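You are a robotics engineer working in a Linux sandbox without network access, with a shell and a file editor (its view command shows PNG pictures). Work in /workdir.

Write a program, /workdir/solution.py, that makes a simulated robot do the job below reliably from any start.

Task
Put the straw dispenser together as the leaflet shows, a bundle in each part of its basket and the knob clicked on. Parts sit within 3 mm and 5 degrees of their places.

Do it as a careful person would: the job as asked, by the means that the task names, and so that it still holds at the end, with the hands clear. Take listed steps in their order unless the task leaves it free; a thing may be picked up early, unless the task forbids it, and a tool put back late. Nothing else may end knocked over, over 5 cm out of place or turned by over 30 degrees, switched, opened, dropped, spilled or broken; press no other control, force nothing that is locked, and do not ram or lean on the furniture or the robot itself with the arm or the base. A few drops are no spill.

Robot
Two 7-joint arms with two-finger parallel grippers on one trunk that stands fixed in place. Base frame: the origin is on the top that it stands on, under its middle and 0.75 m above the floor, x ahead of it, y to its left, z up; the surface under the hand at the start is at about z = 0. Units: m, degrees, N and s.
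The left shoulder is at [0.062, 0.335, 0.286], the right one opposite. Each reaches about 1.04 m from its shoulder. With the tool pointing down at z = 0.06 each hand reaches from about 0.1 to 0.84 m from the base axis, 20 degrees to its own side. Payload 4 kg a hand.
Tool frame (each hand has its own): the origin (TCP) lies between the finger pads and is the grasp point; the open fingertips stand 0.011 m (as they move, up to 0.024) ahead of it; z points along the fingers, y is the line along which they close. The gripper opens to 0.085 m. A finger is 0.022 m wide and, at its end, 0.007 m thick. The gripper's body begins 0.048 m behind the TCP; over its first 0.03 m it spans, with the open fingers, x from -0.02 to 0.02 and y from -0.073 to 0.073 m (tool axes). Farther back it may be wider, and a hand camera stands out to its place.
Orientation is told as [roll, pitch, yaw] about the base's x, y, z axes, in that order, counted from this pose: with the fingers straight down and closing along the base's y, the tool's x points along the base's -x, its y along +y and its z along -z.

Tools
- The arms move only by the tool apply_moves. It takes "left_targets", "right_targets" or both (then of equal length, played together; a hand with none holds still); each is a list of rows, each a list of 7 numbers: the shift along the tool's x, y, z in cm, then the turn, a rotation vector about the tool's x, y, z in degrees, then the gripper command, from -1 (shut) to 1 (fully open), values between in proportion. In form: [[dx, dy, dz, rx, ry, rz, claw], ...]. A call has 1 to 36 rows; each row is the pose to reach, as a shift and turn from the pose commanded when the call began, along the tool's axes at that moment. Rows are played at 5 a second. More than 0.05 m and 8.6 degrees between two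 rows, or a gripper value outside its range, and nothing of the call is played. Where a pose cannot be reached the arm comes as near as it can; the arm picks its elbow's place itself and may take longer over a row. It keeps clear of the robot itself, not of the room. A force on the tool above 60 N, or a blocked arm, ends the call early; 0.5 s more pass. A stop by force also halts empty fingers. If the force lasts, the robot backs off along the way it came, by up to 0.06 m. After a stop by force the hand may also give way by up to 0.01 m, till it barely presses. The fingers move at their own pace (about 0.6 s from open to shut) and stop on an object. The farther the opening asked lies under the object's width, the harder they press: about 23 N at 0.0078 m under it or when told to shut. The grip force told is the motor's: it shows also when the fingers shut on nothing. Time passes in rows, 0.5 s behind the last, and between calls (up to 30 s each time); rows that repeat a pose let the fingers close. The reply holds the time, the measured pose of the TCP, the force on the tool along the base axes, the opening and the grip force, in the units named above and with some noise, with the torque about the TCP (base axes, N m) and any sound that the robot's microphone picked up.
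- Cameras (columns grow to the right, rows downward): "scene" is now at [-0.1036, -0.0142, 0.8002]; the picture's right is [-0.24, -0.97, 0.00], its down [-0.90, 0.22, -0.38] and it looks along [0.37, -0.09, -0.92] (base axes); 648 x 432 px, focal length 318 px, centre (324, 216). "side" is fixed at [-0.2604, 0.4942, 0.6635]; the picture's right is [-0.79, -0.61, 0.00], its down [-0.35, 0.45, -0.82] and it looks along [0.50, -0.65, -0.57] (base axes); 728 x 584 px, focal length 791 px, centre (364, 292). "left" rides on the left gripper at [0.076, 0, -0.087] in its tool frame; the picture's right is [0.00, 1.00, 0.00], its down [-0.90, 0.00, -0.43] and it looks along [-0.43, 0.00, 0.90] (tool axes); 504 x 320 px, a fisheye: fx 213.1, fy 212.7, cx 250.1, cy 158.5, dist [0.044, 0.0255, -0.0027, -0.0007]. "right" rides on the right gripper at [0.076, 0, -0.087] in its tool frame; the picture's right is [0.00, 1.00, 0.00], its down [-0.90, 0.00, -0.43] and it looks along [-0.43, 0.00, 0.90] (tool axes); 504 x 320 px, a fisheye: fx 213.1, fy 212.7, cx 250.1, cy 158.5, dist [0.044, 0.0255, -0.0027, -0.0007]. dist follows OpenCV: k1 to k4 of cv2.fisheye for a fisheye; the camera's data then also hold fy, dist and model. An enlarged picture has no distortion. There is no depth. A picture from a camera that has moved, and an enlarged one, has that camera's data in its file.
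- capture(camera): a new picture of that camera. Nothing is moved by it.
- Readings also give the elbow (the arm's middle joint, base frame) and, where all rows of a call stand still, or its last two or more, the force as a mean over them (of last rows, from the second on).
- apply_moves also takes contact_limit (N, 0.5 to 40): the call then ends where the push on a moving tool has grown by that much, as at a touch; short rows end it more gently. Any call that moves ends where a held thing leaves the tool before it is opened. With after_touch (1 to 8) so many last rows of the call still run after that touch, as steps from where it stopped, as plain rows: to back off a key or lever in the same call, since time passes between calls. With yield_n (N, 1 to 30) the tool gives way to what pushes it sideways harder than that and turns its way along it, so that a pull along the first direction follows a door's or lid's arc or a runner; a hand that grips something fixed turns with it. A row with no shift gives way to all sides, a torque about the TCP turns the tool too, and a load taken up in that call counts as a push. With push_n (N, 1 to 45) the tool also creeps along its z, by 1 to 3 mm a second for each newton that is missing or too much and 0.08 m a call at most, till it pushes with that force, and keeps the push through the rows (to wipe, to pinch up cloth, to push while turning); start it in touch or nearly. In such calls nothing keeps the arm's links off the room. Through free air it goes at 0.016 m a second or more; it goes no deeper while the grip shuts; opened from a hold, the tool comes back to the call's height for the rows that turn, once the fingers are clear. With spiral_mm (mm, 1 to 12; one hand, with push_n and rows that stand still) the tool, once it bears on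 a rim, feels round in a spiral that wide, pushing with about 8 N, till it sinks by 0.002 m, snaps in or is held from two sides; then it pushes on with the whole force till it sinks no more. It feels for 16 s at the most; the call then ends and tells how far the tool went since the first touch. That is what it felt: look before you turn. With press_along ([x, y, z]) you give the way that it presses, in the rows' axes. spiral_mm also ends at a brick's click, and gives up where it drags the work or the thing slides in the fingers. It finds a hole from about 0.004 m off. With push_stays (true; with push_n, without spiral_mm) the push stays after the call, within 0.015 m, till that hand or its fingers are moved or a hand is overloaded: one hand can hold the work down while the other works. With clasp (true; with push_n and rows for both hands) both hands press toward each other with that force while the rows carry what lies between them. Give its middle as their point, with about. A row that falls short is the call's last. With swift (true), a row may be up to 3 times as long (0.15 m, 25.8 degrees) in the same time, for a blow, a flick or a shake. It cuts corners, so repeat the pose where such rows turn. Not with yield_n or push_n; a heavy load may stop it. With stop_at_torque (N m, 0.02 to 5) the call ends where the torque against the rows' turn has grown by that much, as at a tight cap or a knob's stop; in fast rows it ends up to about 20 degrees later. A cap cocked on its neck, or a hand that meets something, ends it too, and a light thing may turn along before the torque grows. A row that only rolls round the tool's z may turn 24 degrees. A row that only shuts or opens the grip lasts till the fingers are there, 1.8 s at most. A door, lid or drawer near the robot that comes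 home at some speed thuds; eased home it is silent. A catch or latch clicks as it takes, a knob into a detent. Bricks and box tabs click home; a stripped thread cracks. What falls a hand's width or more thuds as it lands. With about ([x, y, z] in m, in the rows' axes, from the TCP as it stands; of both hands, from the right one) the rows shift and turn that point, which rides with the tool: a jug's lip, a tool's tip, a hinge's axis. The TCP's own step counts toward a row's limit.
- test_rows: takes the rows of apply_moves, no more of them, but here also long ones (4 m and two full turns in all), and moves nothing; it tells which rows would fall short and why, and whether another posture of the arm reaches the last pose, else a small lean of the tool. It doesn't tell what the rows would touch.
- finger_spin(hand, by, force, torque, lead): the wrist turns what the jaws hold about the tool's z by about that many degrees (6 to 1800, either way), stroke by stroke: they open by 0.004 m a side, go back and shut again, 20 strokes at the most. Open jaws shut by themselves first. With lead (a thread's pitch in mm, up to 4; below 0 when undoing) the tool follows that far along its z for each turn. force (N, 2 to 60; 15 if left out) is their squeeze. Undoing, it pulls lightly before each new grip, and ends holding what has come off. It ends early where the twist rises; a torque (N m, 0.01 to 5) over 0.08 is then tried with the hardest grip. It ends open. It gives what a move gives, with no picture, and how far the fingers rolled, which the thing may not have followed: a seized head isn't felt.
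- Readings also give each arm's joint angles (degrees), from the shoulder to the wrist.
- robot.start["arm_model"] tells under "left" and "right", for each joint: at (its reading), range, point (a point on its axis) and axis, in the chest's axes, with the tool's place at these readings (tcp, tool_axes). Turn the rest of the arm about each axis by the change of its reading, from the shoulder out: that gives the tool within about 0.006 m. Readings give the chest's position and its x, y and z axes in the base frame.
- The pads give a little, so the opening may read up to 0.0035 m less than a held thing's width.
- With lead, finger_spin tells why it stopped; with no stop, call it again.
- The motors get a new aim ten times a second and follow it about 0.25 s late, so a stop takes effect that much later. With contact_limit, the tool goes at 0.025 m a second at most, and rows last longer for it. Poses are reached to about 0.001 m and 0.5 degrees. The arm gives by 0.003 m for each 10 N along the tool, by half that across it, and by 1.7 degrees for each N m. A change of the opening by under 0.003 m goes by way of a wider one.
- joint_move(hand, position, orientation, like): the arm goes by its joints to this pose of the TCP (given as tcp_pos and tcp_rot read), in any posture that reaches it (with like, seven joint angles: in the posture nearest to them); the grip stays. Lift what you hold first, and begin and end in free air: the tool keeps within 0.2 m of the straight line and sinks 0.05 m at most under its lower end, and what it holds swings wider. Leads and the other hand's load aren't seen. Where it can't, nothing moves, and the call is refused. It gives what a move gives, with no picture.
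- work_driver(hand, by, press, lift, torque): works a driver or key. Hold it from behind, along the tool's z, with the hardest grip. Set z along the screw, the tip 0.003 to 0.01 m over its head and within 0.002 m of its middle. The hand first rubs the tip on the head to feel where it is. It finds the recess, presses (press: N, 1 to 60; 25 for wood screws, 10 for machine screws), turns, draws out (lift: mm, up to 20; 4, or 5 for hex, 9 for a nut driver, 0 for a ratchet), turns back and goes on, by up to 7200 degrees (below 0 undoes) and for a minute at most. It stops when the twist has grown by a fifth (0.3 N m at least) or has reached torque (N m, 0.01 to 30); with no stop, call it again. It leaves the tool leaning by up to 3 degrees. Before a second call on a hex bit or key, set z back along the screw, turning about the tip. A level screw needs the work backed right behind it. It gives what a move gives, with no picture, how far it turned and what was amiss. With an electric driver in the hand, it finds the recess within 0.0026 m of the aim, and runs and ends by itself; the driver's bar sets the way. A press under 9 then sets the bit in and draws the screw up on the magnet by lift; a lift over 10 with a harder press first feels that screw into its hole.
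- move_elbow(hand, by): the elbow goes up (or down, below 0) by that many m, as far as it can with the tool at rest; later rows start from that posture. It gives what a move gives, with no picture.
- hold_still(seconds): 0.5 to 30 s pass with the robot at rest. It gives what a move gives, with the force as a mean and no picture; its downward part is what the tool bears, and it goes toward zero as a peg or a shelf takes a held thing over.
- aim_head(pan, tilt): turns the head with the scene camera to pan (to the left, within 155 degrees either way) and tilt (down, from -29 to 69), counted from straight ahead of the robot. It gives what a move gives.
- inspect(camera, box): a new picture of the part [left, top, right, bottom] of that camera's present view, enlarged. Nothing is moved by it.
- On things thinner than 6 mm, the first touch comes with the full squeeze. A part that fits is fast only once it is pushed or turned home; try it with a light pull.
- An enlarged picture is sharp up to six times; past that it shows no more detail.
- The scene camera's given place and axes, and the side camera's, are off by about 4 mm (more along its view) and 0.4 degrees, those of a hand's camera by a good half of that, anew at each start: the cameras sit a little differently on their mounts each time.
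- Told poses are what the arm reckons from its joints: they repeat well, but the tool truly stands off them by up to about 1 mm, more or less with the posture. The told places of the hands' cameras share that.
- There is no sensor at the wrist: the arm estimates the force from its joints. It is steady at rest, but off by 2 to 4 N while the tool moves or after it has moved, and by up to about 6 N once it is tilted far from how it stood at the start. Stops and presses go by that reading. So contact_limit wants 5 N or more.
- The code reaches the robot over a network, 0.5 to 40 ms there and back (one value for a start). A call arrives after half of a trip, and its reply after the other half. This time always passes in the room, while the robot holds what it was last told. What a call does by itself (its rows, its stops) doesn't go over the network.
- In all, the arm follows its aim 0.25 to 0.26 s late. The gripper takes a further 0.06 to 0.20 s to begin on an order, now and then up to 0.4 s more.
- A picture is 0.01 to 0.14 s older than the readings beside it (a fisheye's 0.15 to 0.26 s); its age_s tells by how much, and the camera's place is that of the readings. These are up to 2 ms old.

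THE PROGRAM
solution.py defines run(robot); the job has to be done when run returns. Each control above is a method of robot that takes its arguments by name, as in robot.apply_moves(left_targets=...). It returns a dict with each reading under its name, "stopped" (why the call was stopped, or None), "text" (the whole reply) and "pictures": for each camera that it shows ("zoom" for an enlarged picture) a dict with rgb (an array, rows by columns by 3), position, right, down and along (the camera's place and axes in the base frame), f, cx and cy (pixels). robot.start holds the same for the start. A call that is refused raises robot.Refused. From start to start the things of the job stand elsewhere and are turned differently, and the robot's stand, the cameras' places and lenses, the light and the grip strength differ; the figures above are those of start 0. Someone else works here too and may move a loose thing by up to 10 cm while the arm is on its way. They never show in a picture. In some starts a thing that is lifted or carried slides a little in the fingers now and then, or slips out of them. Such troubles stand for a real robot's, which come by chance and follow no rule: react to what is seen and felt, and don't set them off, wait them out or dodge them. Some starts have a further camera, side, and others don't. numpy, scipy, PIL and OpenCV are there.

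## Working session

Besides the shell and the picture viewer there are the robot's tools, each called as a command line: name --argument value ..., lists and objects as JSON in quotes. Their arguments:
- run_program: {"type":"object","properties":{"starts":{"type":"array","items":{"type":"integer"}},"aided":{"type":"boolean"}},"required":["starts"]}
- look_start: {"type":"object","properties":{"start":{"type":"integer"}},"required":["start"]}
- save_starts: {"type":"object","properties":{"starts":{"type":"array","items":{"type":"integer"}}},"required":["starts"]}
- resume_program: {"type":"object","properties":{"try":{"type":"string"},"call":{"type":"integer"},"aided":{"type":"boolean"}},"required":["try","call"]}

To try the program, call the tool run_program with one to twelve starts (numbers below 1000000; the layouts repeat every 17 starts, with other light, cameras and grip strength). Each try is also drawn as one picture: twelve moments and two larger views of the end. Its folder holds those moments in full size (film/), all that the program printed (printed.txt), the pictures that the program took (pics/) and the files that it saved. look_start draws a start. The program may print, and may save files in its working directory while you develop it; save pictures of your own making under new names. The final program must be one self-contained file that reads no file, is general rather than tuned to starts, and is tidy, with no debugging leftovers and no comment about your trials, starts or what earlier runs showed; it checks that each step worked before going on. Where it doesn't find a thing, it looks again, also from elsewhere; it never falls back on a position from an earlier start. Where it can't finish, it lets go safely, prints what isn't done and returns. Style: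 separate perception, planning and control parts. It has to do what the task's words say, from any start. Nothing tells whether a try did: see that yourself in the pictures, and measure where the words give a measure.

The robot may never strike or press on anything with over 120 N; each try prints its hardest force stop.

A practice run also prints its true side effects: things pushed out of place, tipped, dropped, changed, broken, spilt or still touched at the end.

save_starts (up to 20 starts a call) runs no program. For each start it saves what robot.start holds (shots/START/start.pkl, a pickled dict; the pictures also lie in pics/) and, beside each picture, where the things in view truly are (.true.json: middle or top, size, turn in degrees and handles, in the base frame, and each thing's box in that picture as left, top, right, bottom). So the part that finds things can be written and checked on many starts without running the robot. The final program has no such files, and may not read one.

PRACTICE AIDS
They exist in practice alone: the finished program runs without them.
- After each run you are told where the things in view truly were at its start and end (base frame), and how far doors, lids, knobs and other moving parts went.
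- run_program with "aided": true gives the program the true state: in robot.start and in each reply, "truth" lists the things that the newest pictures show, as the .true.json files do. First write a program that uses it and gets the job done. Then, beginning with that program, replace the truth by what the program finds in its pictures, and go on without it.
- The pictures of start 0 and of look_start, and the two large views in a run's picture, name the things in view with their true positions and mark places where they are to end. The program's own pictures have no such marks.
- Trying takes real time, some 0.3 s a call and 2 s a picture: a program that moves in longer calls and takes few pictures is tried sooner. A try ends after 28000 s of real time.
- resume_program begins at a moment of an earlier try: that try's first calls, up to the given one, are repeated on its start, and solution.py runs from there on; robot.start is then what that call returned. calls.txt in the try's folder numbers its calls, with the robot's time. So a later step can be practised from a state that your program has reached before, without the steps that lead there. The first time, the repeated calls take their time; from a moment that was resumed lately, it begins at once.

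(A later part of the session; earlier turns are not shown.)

run_program --starts '[1728,2040,2043,2045,2047,2049,2052,2055]' --aided true

```text
start 1728: the program ran to its end; ended at 567 s after 353 calls; force stops 0; side effects: none; picture: runs/026_start1728/film.png
truly, at the start (base frame, m): dispenser foot middle [0.207, -0.29, 0.011], turned -174.0 degrees; clear straw jar middle [0.075, 0.108, 0.059], turned 114.0 degrees; lift basket middle [0.099, -0.157, 0.076], turned 83.0 degrees; straw bundle middle [0.308, 0.165, 0.059], turned -90.0 degrees; straw bundle middle [0.308, 0.113, 0.059], turned -90.0 degrees; straw bundle middle [0.308, 0.061, 0.059], turned -90.0 degrees; domed lid middle [0.328, -0.129, 0.011], turned -57.0 degrees; lift knob middle [0.246, 0.057, 0.02], turned -23.0 degrees; straw dispenser leaflet middle [0.5, -0.1, 0.133], turned -90.0 degrees; pepper shaker middle [0.53, -0.47, 0.044], turned -90.0 degrees; salt shaker middle [0.52, -0.4, 0.044], turned -90.0 degrees; standing paper napkin middle [0.299, -0.44, 0.09], its own corners [[0.298, -0.408, 0.04], [0.303, -0.472, 0.04], [0.305, -0.482, 0.138], [0.292, -0.398, 0.138]], 8% lying open; sponge middle [0.51, -0.61, 0.016]; full napkin box middle [0.3, -0.44, 0.035], turned -82.0 degrees; spray bottle middle [0.54, -0.76, 0.135], turned 110.0 degrees; boxed napkin stack middle [0.3, -0.44, 0.022]
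truly, at the end (base frame, m): dispenser foot middle [0.207, -0.29, 0.011], turned -174.0 degrees; clear straw jar middle [0.207, -0.29, 0.067], turned 158.0 degrees; lift basket middle [0.208, -0.29, 0.088], turned 112.0 degrees; straw bundle middle [0.219, -0.286, 0.066], turned -105.0 degrees; straw bundle middle [0.197, -0.283, 0.066], turned 0.0 degrees; straw bundle middle [0.206, -0.303, 0.066], turned 2.0 degrees; domed lid middle [0.208, -0.29, 0.131], turned -42.0 degrees; lift knob middle [0.208, -0.29, 0.164], turned -37.0 degrees; standing paper napkin middle [0.299, -0.44, 0.09], its own corners [[0.298, -0.408, 0.04], [0.303, -0.472, 0.04], [0.305, -0.482, 0.138], [0.292, -0.398, 0.138]], 8% lying open; napkin wrapper middle [0.238, 0.538, 0.019]; full napkin box middle [0.3, -0.44, 0.035], turned -82.0 degrees; napkin stack middle [0.235, 0.546, 0.017]; boxed napkin stack middle [0.3, -0.44, 0.022]; spray bottle trigger middle [0.553, -0.794, 0.225], turned to -0.0 degrees (shut 0.0, open 20.0); open paper napkin middle [0.29, -0.68, 0.001], its own corners [[0.193, -0.568, 0.0], [0.178, -0.777, 0.0], [0.387, -0.792, 0.0], [0.402, -0.583, 0.0]], 100% lying open; full napkin box base middle [0.3, -0.44, 0.007], turned -82.0 degrees
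truly, parts that move: spray bottle trigger turns from 0 (shut) to 20 (open) degrees: -0 at the start, -0 to -0 on the way, -0 at the end
The dispenser is together.

start 2040: the program ran to its end; ended at 1229 s after 613 calls; force stops 0; side effects: none; picture: runs/026_start2040/film.png
truly, at the start (base frame, m): dispenser foot middle [0.325, -0.219, 0.011], turned -103.0 degrees; clear straw jar middle [0.389, -0.147, 0.028], turned -176.0 degrees; lift basket middle [0.149, 0.186, 0.076], turned 108.0 degrees; straw bundle middle [0.358, 0.165, 0.059], turned -90.0 degrees; straw bundle middle [0.358, 0.113, 0.059], turned -90.0 degrees; straw bundle middle [0.358, 0.061, 0.059], turned -90.0 degrees; domed lid middle [0.121, -0.032, 0.011], turned 64.0 degrees; lift knob middle [0.252, 0.029, 0.02], turned -2.0 degrees; salt shaker middle [0.57, -0.4, 0.044], turned -90.0 degrees; pepper shaker middle [0.58, -0.47, 0.044], turned -90.0 degrees; straw dispenser leaflet middle [0.52, -0.108, 0.133], turned -87.0 degrees; standing paper napkin middle [0.349, -0.44, 0.09], its own corners [[0.348, -0.408, 0.04], [0.353, -0.472, 0.04], [0.355, -0.482, 0.138], [0.342, -0.398, 0.138]], 8% lying open; full napkin box middle [0.35, -0.44, 0.035], turned -82.0 degrees; straw board middle [0.31, 0.065, 0.02], turned -90.0 degrees; boxed napkin stack middle [0.35, -0.44, 0.022]; napkin box base middle [0.492, 0.262, 0.007], turned -90.0 degrees
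truly, at the end (base frame, m): dispenser foot middle [0.325, -0.219, 0.011], turned -103.0 degrees; clear straw jar middle [0.325, -0.218, 0.067], turned 80.0 degrees; lift basket middle [0.26, -0.016, 0.034], turned 14.0 degrees; straw bundle middle [0.358, 0.165, 0.059], turned -90.0 degrees; straw bundle middle [0.358, 0.113, 0.059], turned -90.0 degrees; straw bundle middle [0.358, 0.061, 0.059], turned -90.0 degrees; domed lid middle [0.121, -0.032, 0.011], turned 64.0 degrees; lift knob middle [0.248, 0.027, 0.02], turned 0.0 degrees; standing paper napkin middle [0.349, -0.44, 0.09], its own corners [[0.348, -0.408, 0.04], [0.353, -0.472, 0.04], [0.355, -0.482, 0.138], [0.342, -0.398, 0.138]], 8% lying open; napkin wrapper middle [0.288, 0.538, 0.019]; napkin stack middle [0.285, 0.546, 0.017]; full napkin box middle [0.35, -0.44, 0.035], turned -82.0 degrees; boxed napkin stack middle [0.35, -0.44, 0.022]; open paper napkin middle [0.34, -0.68, 0.001], its own corners [[0.243, -0.568, 0.0], [0.228, -0.777, 0.0], [0.437, -0.792, 0.0], [0.452, -0.583, 0.0]], 100% lying open; full napkin box base middle [0.35, -0.44, 0.007], turned -82.0 degrees; spray bottle trigger middle [0.603, -0.794, 0.225], turned to -0.0 degrees (shut 0.0, open 20.0)
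truly, parts that move: spray bottle trigger turns from 0 (shut) to 20 (open) degrees: -0 at the start, -0 to -0 on the way, -0 at the end
basket: the basket slipped out of the fingers.
basket: the fingers closed to 23 mm, which is not its width.
basket: the fingers closed to 23 mm, which is not its width.
basket: the fingers closed to 23 mm, which is not its width.
basket: the fingers closed to 24 mm, which is not its width.
basket: it is not where it was seen.
basket: it is not where it was seen.
basket: the fingers closed to 24 mm, which is not its width.
basket: it is not where it was seen.
basket: it is not where it was seen.
Not done: basket, bundle 1, bundle 2, bundle 3, lid, knob.

start 2043: the program ran to its end; ended at 555 s after 362 calls; force stops 0; side effects: none; picture: runs/026_start2043/film.png
truly, at the start (base frame, m): dispenser foot middle [0.36, -0.186, 0.011], turned 122.0 degrees; clear straw jar middle [0.285, 0.369, 0.059], turned 18.0 degrees; lift basket middle [0.159, 0.271, 0.076], turned 97.0 degrees; straw bundle middle [0.378, 0.261, 0.059], turned -90.0 degrees; straw bundle middle [0.378, 0.209, 0.059], turned -90.0 degrees; straw bundle middle [0.377, 0.157, 0.059], turned -90.0 degrees; domed lid middle [0.089, 0.051, 0.011], turned -93.0 degrees; lift knob middle [0.435, 0.052, 0.012], turned 98.0 degrees; straw dispenser leaflet middle [0.555, 0.021, 0.133], turned -90.0 degrees; standing paper napkin middle [0.349, -0.34, 0.09], its own corners [[0.348, -0.308, 0.04], [0.353, -0.372, 0.04], [0.355, -0.382, 0.138], [0.342, -0.298, 0.138]], 8% lying open; napkin box base middle [0.484, 0.404, 0.007], turned -104.0 degrees; napkin box middle [0.631, 0.343, 0.03], turned -110.0 degrees; salt shaker middle [0.57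, -0.3, 0.044], turned -90.0 degrees; straw board middle [0.329, 0.161, 0.02], turned -90.0 degrees; full napkin box middle [0.35, -0.34, 0.035], turned -82.0 degrees; boxed napkin stack middle [0.35, -0.34, 0.022]
truly, at the end (base frame, m): dispenser foot middle [0.36, -0.186, 0.011], turned 122.0 degrees; clear straw jar middle [0.36, -0.186, 0.067], turned -56.0 degrees; lift basket middle [0.36, -0.186, 0.088], turned 37.0 degrees; straw bundle middle [0.367, -0.174, 0.066], turned -120.0 degrees; straw bundle middle [0.368, -0.197, 0.066], turned -120.0 degrees; straw bundle middle [0.348, -0.188, 0.066], turned -164.0 degrees; domed lid middle [0.36, -0.186, 0.131], turned -153.0 degrees; lift knob middle [0.36, -0.186, 0.164], turned 15.0 degrees; standing paper napkin middle [0.349, -0.34, 0.09], its own corners [[0.348, -0.308, 0.04], [0.353, -0.372, 0.04], [0.355, -0.382, 0.138], [0.342, -0.298, 0.138]], 8% lying open; napkin wrapper middle [0.288, 0.638, 0.019]; open paper napkin middle [0.34, -0.58, 0.001], its own corners [[0.243, -0.468, 0.0], [0.228, -0.677, 0.0], [0.437, -0.692, 0.0], [0.452, -0.483, 0.0]], 100% lying open; spray bottle trigger middle [0.603, -0.694, 0.225], turned to -0.0 degrees (shut 0.0, open 20.0); napkin stack middle [0.285, 0.646, 0.017]; full napkin box middle [0.35, -0.34, 0.035], turned -82.0 degrees
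truly, parts that move: spray bottle trigger turns from 0 (shut) to 20 (open) degrees: -0 at the start, -0 to -0 on the way, -0 at the end
The dispenser is together.

start 2045: the program ran to its end; ended at 674 s after 433 calls; force stops 0; side effects: none; picture: runs/026_start2045/film.png
truly, at the start (base frame, m): dispenser foot middle [0.261, -0.241, 0.011], turned -179.0 degrees; clear straw jar middle [0.229, 0.353, 0.059], turned -127.0 degrees; lift basket middle [0.301, -0.101, 0.076], turned -170.0 degrees; straw bundle middle [0.308, 0.215, 0.059], turned -90.0 degrees; straw bundle middle [0.308, 0.163, 0.059], turned -90.0 degrees; straw bundle middle [0.308, 0.111, 0.059], turned -90.0 degrees; domed lid middle [0.404, 0.249, 0.011], turned 104.0 degrees; lift knob middle [0.179, -0.053, 0.012], turned -82.0 degrees; salt shaker middle [0.52, -0.35, 0.044], turned -90.0 degrees; standing paper napkin middle [0.299, -0.39, 0.09], its own corners [[0.298, -0.358, 0.04], [0.303, -0.422, 0.04], [0.305, -0.432, 0.138], [0.292, -0.348, 0.138]], 8% lying open; pepper shaker middle [0.53, -0.42, 0.044], turned -90.0 degrees; full napkin box middle [0.3, -0.39, 0.035], turned -82.0 degrees; boxed napkin stack middle [0.3, -0.39, 0.022]; full napkin box base middle [0.3, -0.39, 0.007], turned -82.0 degrees; straw dispenser leaflet middle [0.491, -0.044, 0.133], turned -91.0 degrees; sponge middle [0.51, -0.56, 0.016]
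truly, at the end (base frame, m): dispenser foot middle [0.261, -0.241, 0.011], turned -179.0 degrees; clear straw jar middle [0.261, -0.24, 0.067], turned -112.0 degrees; lift basket middle [0.261, -0.241, 0.088], turned 175.0 degrees; straw bundle middle [0.272, -0.247, 0.066], turned -165.0 degrees; straw bundle middle [0.249, -0.246, 0.066], turned -45.0 degrees; straw bundle middle [0.262, -0.227, 0.066], turned -75.0 degrees; domed lid middle [0.26, -0.24, 0.131], turned 75.0 degrees; lift knob middle [0.261, -0.241, 0.164], turned -68.0 degrees; standing paper napkin middle [0.299, -0.39, 0.09], its own corners [[0.298, -0.358, 0.04], [0.303, -0.422, 0.04], [0.305, -0.432, 0.138], [0.292, -0.348, 0.138]], 8% lying open; spray bottle trigger middle [0.552, -0.745, 0.225], turned to -0.0 degrees (shut 0.0, open 20.0); napkin wrapper middle [0.238, 0.588, 0.019]; napkin stack middle [0.235, 0.596, 0.017]; open paper napkin middle [0.29, -0.63, 0.001], its own corners [[0.193, -0.518, 0.0], [0.178, -0.727, 0.0], [0.387, -0.742, 0.0], [0.402, -0.533, 0.0]], 100% lying open; full napkin box middle [0.3, -0.39, 0.035], turned -82.0 degrees; boxed napkin stack middle [0.3, -0.39, 0.022]; napkin box base middle [0.428, 0.383, 0.007], turned -118.0 degrees
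truly, parts that move: spray bottle trigger turns from 0 (shut) to 20 (open) degrees: -0 at the start, -0 to -0 on the way, -0 at the end
knob: the fingers closed to 0 mm, which is not its width.
The dispenser is together.

start 2047: the program ran to its end; ended at 513 s after 339 calls; force stops 0; side effects: none; picture: runs/026_start2047/film.png
truly, at the start (base frame, m): dispenser foot middle [0.29, -0.215, 0.011], turned -160.0 degrees; clear straw jar middle [0.301, 0.287, 0.063], turned -7.0 degrees; lift basket middle [0.291, -0.093, 0.076], turned 0.0 degrees; straw bundle middle [0.307, 0.22, 0.059], turned -95.0 degrees; straw bundle middle [0.302, 0.168, 0.059], turned -95.0 degrees; straw bundle middle [0.298, 0.117, 0.059], turned -95.0 degrees; domed lid middle [0.214, 0.196, 0.019], turned 7.0 degrees; lift knob middle [0.365, 0.197, 0.012], turned 90.0 degrees; straw dispenser leaflet middle [0.502, -0.024, 0.133], turned -90.0 degrees; salt shaker middle [0.52, -0.35, 0.044], turned -90.0 degrees; standing paper napkin middle [0.299, -0.39, 0.09], its own corners [[0.298, -0.358, 0.04], [0.303, -0.422, 0.04], [0.305, -0.432, 0.138], [0.292, -0.348, 0.138]], 8% lying open; pepper shaker middle [0.53, -0.42, 0.044], turned -90.0 degrees; straw board middle [0.25, 0.125, 0.02], turned -95.0 degrees; full napkin box middle [0.3, -0.39, 0.035], turned -82.0 degrees; napkin box middle [0.591, 0.293, 0.03], turned -115.0 degrees; boxed napkin stack middle [0.3, -0.39, 0.022]
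truly, at the end (base frame, m): dispenser foot middle [0.29, -0.215, 0.011], turned -160.0 degrees; clear straw jar middle [0.29, -0.216, 0.067], turned -92.0 degrees; lift basket middle [0.29, -0.216, 0.088], turned 0.0 degrees; straw bundle middle [0.278, -0.209, 0.066], turned -160.0 degrees; straw bundle middle [0.29, -0.229, 0.066], turned 15.0 degrees; straw bundle middle [0.301, -0.211, 0.066], turned -100.0 degrees; domed lid middle [0.29, -0.215, 0.131], turned -38.0 degrees; lift knob middle [0.29, -0.216, 0.164], turned 71.0 degrees; standing paper napkin middle [0.299, -0.39, 0.09], its own corners [[0.298, -0.358, 0.04], [0.303, -0.422, 0.04], [0.305, -0.432, 0.138], [0.292, -0.348, 0.138]], 8% lying open; spray bottle trigger middle [0.552, -0.745, 0.225], turned to -0.0 degrees (shut 0.0, open 20.0); napkin wrapper middle [0.238, 0.588, 0.019]; napkin stack middle [0.235, 0.596, 0.017]; open paper napkin middle [0.29, -0.63, 0.001], its own corners [[0.193, -0.518, 0.0], [0.178, -0.727, 0.0], [0.387, -0.742, 0.0], [0.402, -0.533, 0.0]], 100% lying open; full napkin box middle [0.3, -0.39, 0.035], turned -82.0 degrees; boxed napkin stack middle [0.3, -0.39, 0.022]; spray bottle middle [0.54, -0.71, 0.135], turned 110.0 degrees
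truly, parts that move: spray bottle trigger turns from 0 (shut) to 20 (open) degrees: -0 at the start, -0 to -0 on the way, -0 at the end
The dispenser is together.

start 2049: the program ran to its end; ended at 639 s after 411 calls; force stops 0; side effects: none; picture: runs/026_start2049/film.png
truly, at the start (base frame, m): dispenser foot middle [0.308, -0.122, 0.011], turned 92.0 degrees; clear straw jar middle [0.282, 0.242, 0.067], turned 44.0 degrees; lift basket middle [0.337, 0.353, 0.076], turned -109.0 degrees; straw bundle middle [0.358, 0.265, 0.059], turned -90.0 degrees; straw bundle middle [0.358, 0.213, 0.059], turned -90.0 degrees; straw bundle middle [0.358, 0.161, 0.059], turned -90.0 degrees; domed lid middle [0.356, -0.019, 0.011], turned -2.0 degrees; lift knob middle [0.214, -0.121, 0.012], turned 157.0 degrees; napkin box base middle [0.498, 0.389, 0.007], turned -97.0 degrees; napkin box middle [0.651, 0.346, 0.03], turned -103.0 degrees; straw dispenser leaflet middle [0.532, 0.029, 0.133], turned -86.0 degrees; standing paper napkin middle [0.349, -0.34, 0.09], its own corners [[0.348, -0.308, 0.04], [0.353, -0.372, 0.04], [0.355, -0.382, 0.138], [0.342, -0.298, 0.138]], 8% lying open; straw board middle [0.31, 0.165, 0.02], turned -90.0 degrees; salt shaker middle [0.57, -0.3, 0.044], turned -90.0 degrees; full napkin box middle [0.35, -0.34, 0.035], turned -82.0 degrees; boxed napkin stack middle [0.35, -0.34, 0.022]
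truly, at the end (base frame, m): dispenser foot middle [0.308, -0.122, 0.011], turned 92.0 degrees; clear straw jar middle [0.308, -0.122, 0.067], turned 15.0 degrees; lift basket middle [0.308, -0.123, 0.088], turned -169.0 degrees; straw bundle middle [0.306, -0.11, 0.066], turned -47.0 degrees; straw bundle middle [0.319, -0.126, 0.066], turned -90.0 degrees; straw bundle middle [0.298, -0.131, 0.066], turned -120.0 degrees; domed lid middle [0.308, -0.122, 0.131], turned -1.0 degrees; lift knob middle [0.308, -0.123, 0.164], turned 143.0 degrees; standing paper napkin middle [0.349, -0.34, 0.09], its own corners [[0.348, -0.308, 0.04], [0.353, -0.372, 0.04], [0.355, -0.382, 0.138], [0.342, -0.298, 0.138]], 8% lying open; napkin wrapper middle [0.288, 0.638, 0.019]; open paper napkin middle [0.34, -0.58, 0.001], its own corners [[0.243, -0.468, 0.0], [0.228, -0.677, 0.0], [0.437, -0.692, 0.0], [0.452, -0.483, 0.0]], 100% lying open; spray bottle trigger middle [0.602, -0.695, 0.225], turned to -0.0 degrees (shut 0.0, open 20.0); napkin stack middle [0.285, 0.646, 0.017]; full napkin box middle [0.35, -0.34, 0.035], turned -82.0 degrees
truly, parts that move: spray bottle trigger turns from 0 (shut) to 20 (open) degrees: -0 at the start, -0 to -0 on the way, -0 at the end
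knob: the fingers closed to 0 mm, which is not its width.
The dispenser is together.

start 2052: the program ran to its end; ended at 529 s after 346 calls; force stops 0; side effects: none; picture: runs/026_start2052/film.png
truly, at the start (base frame, m): dispenser foot middle [0.207, -0.071, 0.011], turned 176.0 degrees; clear straw jar middle [0.334, -0.091, 0.059], turned -25.0 degrees; lift basket middle [0.071, 0.086, 0.076], turned -128.0 degrees; straw bundle middle [0.376, 0.262, 0.059], turned -93.0 degrees; straw bundle middle [0.374, 0.21, 0.059], turned -93.0 degrees; straw bundle middle [0.371, 0.158, 0.059], turned -93.0 degrees; domed lid middle [0.373, 0.042, 0.019], turned 6.0 degrees; lift knob middle [0.205, 0.058, 0.013], turned 26.0 degrees; straw dispenser leaflet middle [0.541, 0.033, 0.133], turned -88.0 degrees; standing paper napkin middle [0.349, -0.34, 0.09], its own corners [[0.348, -0.308, 0.04], [0.353, -0.372, 0.04], [0.355, -0.382, 0.138], [0.342, -0.298, 0.138]], 8% lying open; straw board middle [0.324, 0.164, 0.02], turned -93.0 degrees; salt shaker middle [0.57, -0.3, 0.044], turned -90.0 degrees; full napkin box middle [0.35, -0.34, 0.035], turned -82.0 degrees; napkin box base middle [0.489, 0.404, 0.007], turned -98.0 degrees; boxed napkin stack middle [0.35, -0.34, 0.022]; full napkin box base middle [0.35, -0.34, 0.007], turned -82.0 degrees
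truly, at the end (base frame, m): dispenser foot middle [0.207, -0.071, 0.011], turned 176.0 degrees; clear straw jar middle [0.207, -0.071, 0.067], turned -40.0 degrees; lift basket middle [0.207, -0.07, 0.088], turned -159.0 degrees; straw bundle middle [0.2, -0.08, 0.066], turned -139.0 degrees; straw bundle middle [0.221, -0.071, 0.066], turned -85.0 degrees; straw bundle middle [0.204, -0.058, 0.066], turned -26.0 degrees; domed lid middle [0.208, -0.07, 0.131], turned 21.0 degrees; lift knob middle [0.207, -0.07, 0.164], turned 135.0 degrees; standing paper napkin middle [0.349, -0.34, 0.09], its own corners [[0.348, -0.308, 0.04], [0.353, -0.372, 0.04], [0.355, -0.382, 0.138], [0.342, -0.298, 0.138]], 8% lying open; napkin wrapper middle [0.288, 0.638, 0.019]; open paper napkin middle [0.34, -0.58, 0.001], its own corners [[0.243, -0.468, 0.0], [0.228, -0.677, 0.0], [0.437, -0.692, 0.0], [0.452, -0.483, 0.0]], 100% lying open; spray bottle trigger middle [0.602, -0.695, 0.225], turned to -0.0 degrees (shut 0.0, open 20.0); napkin stack middle [0.285, 0.646, 0.017]; full napkin box middle [0.35, -0.34, 0.035], turned -82.0 degrees
truly, parts that move: spray bottle trigger turns from 0 (shut) to 20 (open) degrees: -0 at the start, -0 to -0 on the way, -0 at the end
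The dispenser is together.

start 2055: the program ran to its end; ended at 678 s after 421 calls; force stops 0; side effects: none; picture: runs/026_start2055/film.png
truly, at the start (base frame, m): dispenser foot middle [0.241, -0.272, 0.011], turned 142.0 degrees; clear straw jar middle [0.159, -0.119, 0.059], turned -3.0 degrees; lift basket middle [0.306, 0.228, 0.079], turned -91.0 degrees; straw bundle middle [0.3, 0.163, 0.059], turned -95.0 degrees; straw bundle middle [0.295, 0.111, 0.059], turned -95.0 degrees; straw bundle middle [0.29, 0.06, 0.059], turned -95.0 degrees; domed lid middle [0.19, -0.029, 0.019], turned 119.0 degrees; lift knob middle [0.335, -0.138, 0.012], turned 145.0 degrees; salt shaker middle [0.52, -0.4, 0.044], turned -90.0 degrees; pepper shaker middle [0.53, -0.47, 0.044], turned -90.0 degrees; straw dispenser leaflet middle [0.513, -0.101, 0.133], turned -93.0 degrees; standing paper napkin middle [0.299, -0.44, 0.09], its own corners [[0.298, -0.408, 0.04], [0.303, -0.472, 0.04], [0.305, -0.482, 0.138], [0.292, -0.398, 0.138]], 8% lying open; napkin box middle [0.557, 0.29, 0.03], turned -104.0 degrees; straw board middle [0.243, 0.068, 0.02], turned -95.0 degrees; napkin box base middle [0.404, 0.333, 0.007], turned -97.0 degrees; sponge middle [0.51, -0.61, 0.016]
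truly, at the end (base frame, m): dispenser foot middle [0.241, -0.272, 0.011], turned 142.0 degrees; clear straw jar middle [0.241, -0.272, 0.067], turned -2.0 degrees; lift basket middle [0.241, -0.273, 0.088], turned -175.0 degrees; straw bundle middle [0.23, -0.281, 0.066], turned -105.0 degrees; straw bundle middle [0.251, -0.28, 0.066], turned -153.0 degrees; straw bundle middle [0.24, -0.259, 0.066], turned -39.0 degrees; domed lid middle [0.241, -0.272, 0.131], turned 88.0 degrees; lift knob middle [0.241, -0.273, 0.164], turned 130.0 degrees; standing paper napkin middle [0.299, -0.44, 0.09], its own corners [[0.298, -0.408, 0.04], [0.303, -0.472, 0.04], [0.305, -0.482, 0.138], [0.292, -0.398, 0.138]], 8% lying open; full napkin box middle [0.3, -0.44, 0.035], turned -82.0 degrees; napkin wrapper middle [0.238, 0.538, 0.019]; napkin stack middle [0.235, 0.546, 0.017]; boxed napkin stack middle [0.3, -0.44, 0.022]; spray bottle trigger middle [0.552, -0.795, 0.225], turned to -0.0 degrees (shut 0.0, open 20.0); open paper napkin middle [0.29, -0.68, 0.001], its own corners [[0.193, -0.568, 0.0], [0.178, -0.777, 0.0], [0.387, -0.792, 0.0], [0.402, -0.583, 0.0]], 100% lying open; full napkin box base middle [0.3, -0.44, 0.007], turned -82.0 degrees
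truly, parts that move: spray bottle trigger turns from 0 (shut) to 20 (open) degrees: -0 at the start, -0 to -0 on the way, -0 at the end
lid: the lid slipped out of the fingers.
The dispenser is together.
```

```bash
cd /workdir && grep -n "" runs/026_start2040/log.txt | sed -n '/plan basket/,$p' | grep -v "survey \(bundle\|lid\|knob\|foot\|jar\)" | cut -c1-190 | head -80
```

```text
44: 273 145  59  599 plan basket right direct tilt 0 twist 80 slant 0 cost 0.00 to [325.8 -218.5 159.9]
45: 277 147  59  604     apply r [149.6 186.0 208.6] F [-0.4, -0.3, -1.5] w 34.0 q [75, 34, -8, 78, 5, 68, -84] 
46: 280 151  59  610 pick basket [149.4 186.3 76.0] tilt 0.0 (err [0.4 0.3 0.0] tilt 0) 0.71 moved [-0.1 -0.0 0.0]
47: 285 153  59  617     apply r [149.5 186.7 148.2] F [0.7, 0.1, 0.0] w 34.0 q [76, 38, -8, 84, 6, 59, -84] 
48: 289 157  59  623 grip basket 6.0
49: 291 159  60  629 held basket [149.9 187.0 136.4] tilt 0.0 (err [0.9 0.0 -0.6] tilt 0) 0.70 moved [0.6 0.0 -0.0] 0.0
50: 296 162  60  642     apply r [326.5 -218.3 293.1] F [-0.1, 1.6, -0.3] w 0.0 q [38, -1, 15, 110, 0, 71, -83] heard: thud stopped in row 11 (right hand): the held thing left the tool; the 
51: 296 162  60  642 PRINT basket: the basket slipped out of the fingers.
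52: 302 164  60  653     joint r [249.7 -579.7 400.0] F [0.7, 2.3, -0.6] w 0.0 q [-30, -1, 23, 90, 0, 91, -83] 
53: 320 179  60  689     joint l [269.5 500.2 400.4] F [0.8, -1.0, -1.3] w 74.4 q [-34, -6, 5, 95, 0, 91, 90] 
54: 334 188  76  735 stuck basket [317.7 -205.7 163.3] tilt 22.1 (err [57.7 -189.7 129.3] tilt 88) 0.29
57: 334 188  81  741 survey basket [259.6 -15.8 32.4] tilt 88.6 (err [-0.4 0.2 -1.6] tilt 88) 0.42
63: 360 194  82  783 pin basket [324.9 -217.1 88.2] tilt 0.0 (err [64.9 -201.1 54.2] tilt 88) 0.32 2
64: 360 194  82  783 CHECK basket False
65: 366 200  82  797 pin basket [259.9 -15.7 33.7] tilt 87.6 (err [-0.1 0.3 -0.3] tilt 88) 0.57 2
66: 366 201  87  809 plan basket right staged tilt 43 twist -18 slant 45 cost 0.00 to [333.5 323.9 127.0]
67: 379 203  87  822     apply r [240.5 73.6 111.2] F [-2.1, -0.2, 2.3] w 34.0 q [67, 61, -24, 64, 31, 102, 10] 
68: 381 204  87  825     apply r [239.7 73.4 83.9] F [-1.6, 0.8, 3.5] w 34.0 q [67, 63, -23, 65, 32, 99, 9] 
69: 384 208  87  831 pick basket [261.0 -18.5 33.4] tilt 87.6 (err [1.0 -2.5 -0.6] tilt 88) 0.52 moved [1.0 -2.7 2.6]
70: 388 210  87  837     apply r [249.9 30.7 40.3] F [-3.3, 1.2, 2.9] w 34.0 q [64, 63, -22, 75, 33, 90, 6] 
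71: 391 212  87  841 PRINT basket: the fingers closed to 23 mm, which is not its width.
72: 401 216  87  857     joint r [249.5 -579.9 400.1] F [0.6, 0.9, -1.2] w 37.9 q [-43, 0, 10, 90, 0, 91, 25] 
73: 427 234  87  901     joint l [269.8 499.8 399.5] F [1.6, -0.1, 0.1] w 74.4 q [-33, -6, 5, 95, 0, 91, -90] 
74: 448 245 104  949 stuck basket [305.8 -207.7 168.3] tilt 27.1 (err [45.8 -191.7 134.3] tilt 88) 0.24
77: 448 245 114  959 survey basket [259.8 -15.1 35.3] tilt 87.6 (err [-0.2 0.9 1.3] tilt 88) 0.42
83: 478 251 115 1001 pin basket [326.5 -218.5 81.5] tilt 0.0 (err [66.5 -202.5 47.5] tilt 88) 0.31 2
84: 478 251 115 1001 CHECK basket False
85: 484 257 115 1012 pin basket [260.8 -15.8 33.4] tilt 87.9 (err [0.8 0.2 -0.6] tilt 88) 0.50 2
86: 484 258 126 1033 plan basket right staged tilt 43 twist -18 slant 45 cost 0.00 to [303.5 323.9 127.0]
87: 505 261 126 1049     apply r [240.9 73.3 110.1] F [-2.4, -1.4, 3.0] w 34.0 q [67, 61, -24, 63, 32, 102, 10] 
88: 507 262 126 1052     apply r [240.7 73.6 83.6] F [-1.9, 0.2, 4.1] w 34.0 q [67, 63, -23, 64, 32, 100, 9] 
89: 508 264 126 1055 pick basket [261.3 -18.3 32.8] tilt 87.9 (err [1.3 -2.3 -1.2] tilt 88) 0.47 moved [0.5 -2.5 2.4]
90: 512 266 126 1061     apply r [249.8 31.4 39.0] F [-2.3, 0.0, 3.1] w 34.0 q [64, 64, -22, 74, 33, 90, 6] 
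91: 517 270 126 1068 PRINT basket: the fingers closed to 23 mm, which is not its width.
92: 528 274 126 1084     joint r [249.8 -580.2 399.9] F [1.0, 0.9, -1.3] w 37.9 q [-40, 0, 13, 90, 0, 90, 26] 
93: 543 289 126 1114     joint l [269.5 500.1 400.2] F [1.4, -0.6, 0.2] w 74.4 q [-38, -6, 2, 95, 0, 91, 91] 
94: 559 298 199 1207 stuck basket [303.6 -206.5 169.5] tilt 28.9 (err [43.6 -190.5 135.5] tilt 88) 0.28
97: 559 298 215 1223 survey basket [259.3 -15.3 33.9] tilt 88.0 (err [-0.7 0.7 -0.1] tilt 88) 0.39
103: 593 304 216 1269 pin basket [325.8 -220.6 89.4] tilt 0.0 (err [65.8 -204.6 55.4] tilt 88) 0.35 2
104: 593 304 216 1269 CHECK basket False
105: 598 310 217 1280 pin basket [261.1 -16.3 33.5] tilt 88.1 (err [1.1 -0.3 -0.5] tilt 88) 0.46 2
106: 598 311 227 1301 plan basket right staged tilt 13 twist -27 slant 75 cost 0.00 to [151.4 210.0 126.6]
107: 616 314 227 1312     elbow by 0.05 [0.198, -0.1611, 0.646] [52, 32, -25, 91, 20, 73, 19] 
108: 621 315 227 1319     apply r [248.2 41.9 111.2] F [0.6, -0.5, 0.7] w 34.3 q [54, 38, -23, 97, 23, 61, 15] 
109: 622 316 227 1321     apply r [248.7 42.5 100.6] F [0.7, 0.0, 1.5] w 34.3 q [54, 39, -23, 97, 24, 60, 15] 
110: 624 320 227 1327 pick basket [261.2 -20.0 31.3] tilt 88.1 (err [1.2 -4.0 -2.7] tilt 88) 0.54 moved [0.2 -3.6 0.8]
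111: 629 322 227 1333     apply r [251.6 25.2 40.9] F [-0.6, 1.7, 1.1] w 34.3 q [54, 44, -20, 103, 27, 50, 12] 
112: 633 326 227 1340 PRINT basket: the fingers closed to 23 mm, which is not its width.
113: 644 330 227 1356     joint r [249.7 -580.1 400.1] F [0.8, 2.0, -2.3] w 38.4 q [-42, 0, 11, 90, 0, 91, 32] 
114: 664 347 227 1394     joint l [269.8 499.9 399.7] F [0.2, -0.4, 0.2] w 74.4 q [-40, -6, -1, 95, 0, 91, -77] 
115: 682 357 313 1503 stuck basket [317.3 -206.0 163.1] tilt 22.1 (err [57.3 -190.0 129.1] tilt 88) 0.27
118: 682 357 318 1507 survey basket [259.4 -15.7 32.7] tilt 88.5 (err [-0.6 0.3 -1.3] tilt 88) 0.42
124: 716 363 319 1549 pin basket [325.6 -219.0 78.3] tilt 0.0 (err [65.6 -203.0 44.3] tilt 88) 0.26 2
125: 716 363 319 1549 CHECK basket False
126: 721 369 319 1559 pin basket [260.8 -16.0 33.3] tilt 88.0 (err [0.8 -0.0 -0.7] tilt 88) 0.50 2
127: 738 371 329 1591     joint r [249.7 -580.4 400.3] F [0.2, 1.2, -0.9] w 38.4 q [-29, -1, 24, 90, 0, 91, -76] 
128: 738 372 329 1592 plan basket left staged tilt 31 twist 145 slant 60 cost 0.00 to [221.2 -113.5 127.5]
129: 751 376 329 1613     apply l [260.2 64.4 111.4] F [0.9, 0.6, 1.1] w 34.3 q [1, 26, -30, 139, -62, 20, 105] 
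130: 752 377 329 1615     apply l [259.1 65.0 95.9] F [0.2, 0.4, 0.8] w 34.3 q [-1, 30, -34, 140, -68, 15, 111] 
131: 754 380 329 1619 pick basket [259.7 -17.4 31.3] tilt 88.0 (err [-0.3 -1.4 -2.7] tilt 88) 0.43 moved [-1.1 -1.3 1.0]
132: 759 382 329 1626     apply l [251.8 32.8 44.6] F [0.4, 2.2, 0.6] w 34.3 q [-10, 58, -61, 139, -65, -20, 108] 
133: 759 382 329 1626 ELBOW off left [133.0 198.5 -109.1] [0.4081, 0.397, 0.5131]
134: 760 383 329 1628 ELBOW off left [130.3 196.9 -106.1] [0.4059, 0.396, 0.516]
135: 761 384 329 1630 ELBOW off left [131.1 195.0 -106.2] [0.405, 0.3939, 0.5169]
136: 762 385 329 1631 ELBOW off left [132.2 195.2 -106.8] [0.4058, 0.393, 0.5161]
137: 763 386 329 1634 ELBOW off left [131.3 193.8 -104.0] [0.4051, 0.392, 0.5189]
138: 763 386 329 1634 PRINT basket: the fingers closed to 24 mm, which is not its width.
139: 764 387 329 1636 ELBOW off left [131.3 193.8 -104.0] [0.4051, 0.392, 0.5189]
140: 774 390 329 1651     joint l [269.8 499.7 400.1] F [0.7, -0.8, 0.5] w 39.6 q [-32, -6, 6, 95, 0, 91, 20] 
141: 799 407 330 1695     joint l [269.7 500.5 400.4] F [-0.2, 0.2, 0.1] w 39.6 q [-33, -6, 5, 95, 0, 91, -90] 
142: 815 414 330 1717     elbow by 0.05 [0.1712, -0.1721, 0.6599] [57, 28, -29, 69, 13, 86, -10] 
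143: 820 418 347 1742 stuck basket [302.8 -208.1 172.3] tilt 27.5 (err [42.8 -192.1 138.3] tilt 88) 0.25
146: 820 418 351 1746 survey basket [440.1 -242.6 92.6] tilt 44.5 (err [180.1 -226.6 58.6] tilt 88) 0.39
152: 846 425 352 1785 pin basket [325.9 -219.8 98.6] tilt 0.0 (err [65.9 -203.8 64.6] tilt 88) 0.31 2
153: 846 425 352 1785 CHECK basket False
154: 851 431 353 1795 pin basket [447.2 -246.3 108.9] tilt 24.6 (err [187.2 -230.3 74.9] tilt 88) 0.26 2
155: 851 431 353 1795 PRINT basket: it is not where it was seen.
156: 858 435 353 1804     joint r [250.0 -579.6 400.1] F [1.1, -1.4, 0.4] w 53.2 q [-49, 0, 4, 90, 0, 91, 86] 
157: 875 451 353 1837     joint l [269.2 500.4 400.3] F [1.1, 0.5, -0.9] w 39.6 q [-34, -6, 5, 95, 0, 91, 90] 
158: 888 459 423 1924 stuck basket [304.1 -207.0 170.1] tilt 27.5 (err [44.1 -191.0 136.1] tilt 88) 0.28
```

```bash
cd /workdir && for r in 2045 2049; do echo == $r; sed -n '/CHECK lid/,$p' runs/026_start$r/log.txt | grep -v "survey \(bundle\|lid\|basket\|foot\|jar\)" | cut -c1-190 | head -32; done
```

```text
== 2045
 503 326  65 1067 CHECK lid True
 508 328  65 1073     joint r [250.1 -580.5 400.0] F [-0.6, 1.2, -0.6] w 74.3 q [-49, 0, 4, 89, 0, 91, 60] 
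 516 335  66 1087 pin knob [180.2 -54.2 9.6] tilt 0.0 (err [1.2 -1.2 -2.4] tilt 0) 0.73 2
 516 336  67 1088 plan knob left direct tilt 0 twist 62 slant 0 cost 0.04 to [260.4 -239.9 179.6]
 520 339  67 1094 sight_dispenser lid [260.9 -240.9 131.9] tilt 0.0 (err [0.9 -0.9 0.9] tilt 0) 0.74 moved [0.0 0.2 1.1]
 527 341  67 1105     apply l [179.7 -54.2 110.3] F [1.3, 2.3, 1.9] w 42.0 q [46, 34, -38, 110, 28, 46, 35] 
 529 342  67 1108     apply l [180.2 -54.5 87.9] F [-0.1, 1.0, 0.4] w 42.0 q [48, 36, -36, 112, 31, 42, 33] 
 532 346  67 1113 pick knob [179.8 -54.4 11.4] tilt 0.0 (err [0.8 -1.4 -0.6] tilt 0) 0.77 moved [-0.4 -0.2 0.0]
 536 348  67 1119     apply l [179.5 -54.0 27.6] F [0.8, 1.3, -0.4] w 42.0 q [52, 42, -29, 114, 37, 33, 27] 
 540 352  67 1125 PRINT knob: the fingers closed to 0 mm, which is not its width.
 550 356  67 1140     joint l [269.3 499.8 399.6] F [1.9, 1.1, 0.2] w 14.8 q [-37, -6, 2, 95, 0, 91, 50] 
 575 374  67 1183     joint l [269.7 500.0 400.0] F [1.5, 1.2, -0.5] w 14.8 q [-37, -6, 2, 95, 0, 91, -89] 
 594 384  71 1219 survey knob [126.5 -117.6 8.0] tilt 8.4 (err [1.5 0.4 -4.0] tilt 0) 0.46
 604 385  71 1232     joint r [250.0 -580.0 400.2] F [0.5, 0.1, 0.0] w 74.3 q [-41, 0, 12, 90, 0, 90, -89] 
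 615 390  71 1250     elbow by 0.04 [0.0022, 0.148, 0.661] [-78, -27, -159, 96, -11, 59, -78] 
 618 394  72 1256 pin knob [125.7 -118.5 9.0] tilt 0.0 (err [0.7 -0.5 -3.0] tilt 0) 0.70 2
 618 395  72 1257 plan knob left direct tilt 0 twist 83 slant 0 cost 0.04 to [261.4 -241.5 179.6]
 621 398  72 1263 sight_dispenser lid [261.2 -241.0 130.7] tilt 0.0 (err [1.2 -1.0 -0.3] tilt 0) 0.63 moved [-0.1 0.1 -0.1]
 632 401  72 1278     apply l [125.4 -118.4 111.4] F [1.1, 1.4, -0.6] w 42.0 q [-81, -36, -150, 101, -22, 50, 106] 
 634 402  72 1280     apply l [126.0 -118.1 87.2] F [1.2, 1.8, -0.9] w 42.0 q [-83, -38, -152, 102, -24, 46, 108] 
 637 406  72 1286 pick knob [125.7 -119.0 11.4] tilt 0.0 (err [0.7 -1.0 -0.6] tilt 0) 0.75 moved [0.0 -0.5 0.0]
 641 408  72 1292     apply l [125.1 -119.1 27.1] F [1.4, 1.9, -0.3] w 42.0 q [-85, -44, -155, 104, -28, 38, 112] 
 645 412  72 1299 grip knob 23.7
 647 414  73 1305 held knob [127.3 -119.3 69.4] tilt 0.3 (err [1.3 -0.3 -2.6] tilt 0) 0.68 moved [-1.0 -1.3 1.8] 0.0
 652 418  73 1318 dispenser_is_there lid [260.9 -241.2 130.7] tilt 0.0 (err [0.9 -1.2 -0.3] tilt 0) 0.68 moved [-0.3 -0.2 -0.2]
 652 419  73 1319 held knob [260.3 -240.7 195.1] tilt 0.1 (err [1.3 -0.7 -2.9] tilt 1) 0.69 moved [-0.1 0.1 0.1] 0.0
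 658 423  73 1335     apply l [260.7 -240.5 180.2] F [0.3, 3.6, 0.1] w 23.7 q [-97, -49, -147, 60, -26, 77, 97] heard: snap stopped in row 13 (left hand): touch; the commanded pose now lies 
 665 431  74 1347 pin knob [261.4 -241.4 161.4] tilt 0.0 (err [0.4 -0.4 -2.6] tilt 0) 0.81 2
 665 431  74 1347 CHECK knob True
 674 433  74 1362     joint l [269.7 499.9 399.7] F [1.5, 0.4, -1.2] w 41.6 q [-43, -6, -3, 95, 0, 91, 91] 
 674 433  74 1362 PRINT The dispenser is together.
 674 433  74 1362 END {'joint_move': (12, 84), 'apply_moves': (269, 942), 'aim_head': (1, 1), 'hold_still': (2, 3), 'capture': (2, 2), 'inspect': (91, 123), 'move_elbow': (3, 9), 'test_rows'
== 2049
 476 310 222 1102 CHECK lid True
 482 312 222 1109     joint r [250.0 -580.0 399.7] F [1.5, 0.1, -0.8] w 74.4 q [-40, 0, 13, 90, 0, 90, -46] 
 491 319 223 1121 pin knob [214.0 -120.5 11.3] tilt 0.0 (err [0.0 0.5 -0.7] tilt 0) 0.69 2
 491 320 223 1123 plan knob left direct tilt 0 twist -27 slant 0 cost 0.10 to [308.8 -120.6 179.6]
 494 323 223 1128 sight_dispenser lid [308.0 -121.3 131.9] tilt 0.0 (err [-0.0 0.7 0.9] tilt 0) 0.77 moved [-0.1 0.2 1.1]
 502 325 223 1137     apply l [214.1 -120.6 111.3] F [-0.3, 0.5, -0.7] w 41.9 q [49, 40, -35, 96, 28, 53, -50] 
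 504 326 223 1139     apply l [213.9 -120.7 87.7] F [-0.8, -0.1, 0.2] w 41.9 q [50, 42, -34, 97, 30, 49, -51] 
 505 328 223 1142 pick knob [213.3 -120.9 11.4] tilt 0.0 (err [-0.7 0.1 -0.6] tilt 0) 0.82 moved [-0.7 -0.4 0.0]
 509 330 223 1147     apply l [213.6 -120.5 28.1] F [-0.3, 0.2, 1.1] w 41.9 q [53, 48, -29, 99, 33, 42, -54] 
 514 334 223 1153 PRINT knob: the fingers closed to 0 mm, which is not its width.
 524 338 223 1165     joint l [269.5 500.1 399.8] F [0.8, 0.7, 0.2] w 14.7 q [-35, -6, 4, 95, 0, 91, -40] 
 536 349 224 1183     elbow by 0.05 [0.1541, 0.1889, 0.6712] [58, 24, -23, 74, 9, 84, -57] 
 548 356 224 1200     joint l [269.9 499.6 400.1] F [-0.9, -0.1, -0.7] w 14.7 q [-35, -6, 3, 95, 0, 91, 79] 
 560 361 224 1215     elbow by 0.04 [0.172, -0.173, 0.6601] [56, 28, -29, 69, 13, 86, -60] 
 569 366 224 1227     elbow by 0.04 [0.1751, -0.173, 0.6591] [56, 28, -31, 69, 14, 86, 89] 
 569 367 227 1231 survey knob [258.2 -45.8 11.4] tilt 4.3 (err [0.2 0.2 -0.6] tilt 0) 0.56
 577 368 227 1241     joint r [250.0 -580.3 400.1] F [0.3, 0.8, -0.6] w 74.4 q [-46, 0, 7, 90, 0, 90, 90] 
 584 375 228 1252 pin knob [257.3 -45.9 9.4] tilt 0.0 (err [-0.7 0.1 -2.6] tilt 0) 0.72 2
 591 377 228 1260     joint l [269.2 500.1 400.3] F [-0.1, 0.7, -0.3] w 14.7 q [-40, -6, 0, 95, 0, 91, 65] 
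 591 378 228 1261 plan knob right direct tilt 15 twist -19 slant 15 cost 0.00 to [310.2 -126.1 183.9]
 597 382 228 1268 sight_dispenser lid [308.0 -121.5 130.7] tilt 0.0 (err [0.0 0.5 -0.3] tilt 0) 0.70 moved [0.1 0.2 -0.1]
 605 384 229 1278     apply r [257.3 -24.8 113.0] F [0.1, 0.1, 0.0] w 42.4 q [42, 36, -31, 105, 26, 61, 4] 
 607 385 229 1280     apply r [257.2 -24.6 90.1] F [1.1, -1.4, -0.3] w 42.4 q [43, 38, -30, 106, 28, 58, 2] 
 608 387 229 1282 pick knob [258.0 -45.3 11.2] tilt 0.0 (err [0.0 0.7 -0.8] tilt 0) 0.80 moved [0.7 0.6 -0.2]
 612 389 229 1288     apply r [258.3 -39.8 31.8] F [1.8, -0.5, -1.7] w 42.4 q [44, 44, -26, 111, 32, 48, -1] 
 616 393 229 1294 grip knob 23.7
 618 395 229 1299 held knob [258.0 -29.8 68.8] tilt 0.1 (err [0.0 0.2 -1.2] tilt 0) 0.60 moved [-0.4 0.1 0.9] 0.0
 622 398 229 1308 dispenser_is_there lid [308.5 -121.4 130.7] tilt 0.0 (err [0.5 0.6 -0.3] tilt 0) 0.71 moved [0.5 0.1 -0.1]
 622 399 229 1309 held knob [308.8 -121.5 195.1] tilt 0.1 (err [0.8 0.5 -0.9] tilt 0) 0.66 moved [0.1 -0.2 -0.1] 0.0
 626 401 229 1318     apply r [309.9 -115.2 183.7] F [-0.4, 0.8, 0.0] w 23.7 q [26, 24, -28, 107, 18, 67, 12] heard: snap stopped in row 13 (right hand): touch; the commanded pose now lies o
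 634 409 230 1330 pin knob [307.7 -121.3 163.7] tilt 0.0 (err [-0.3 1.7 -0.3] tilt 0) 0.79 2
 634 409 230 1330 CHECK knob True
```

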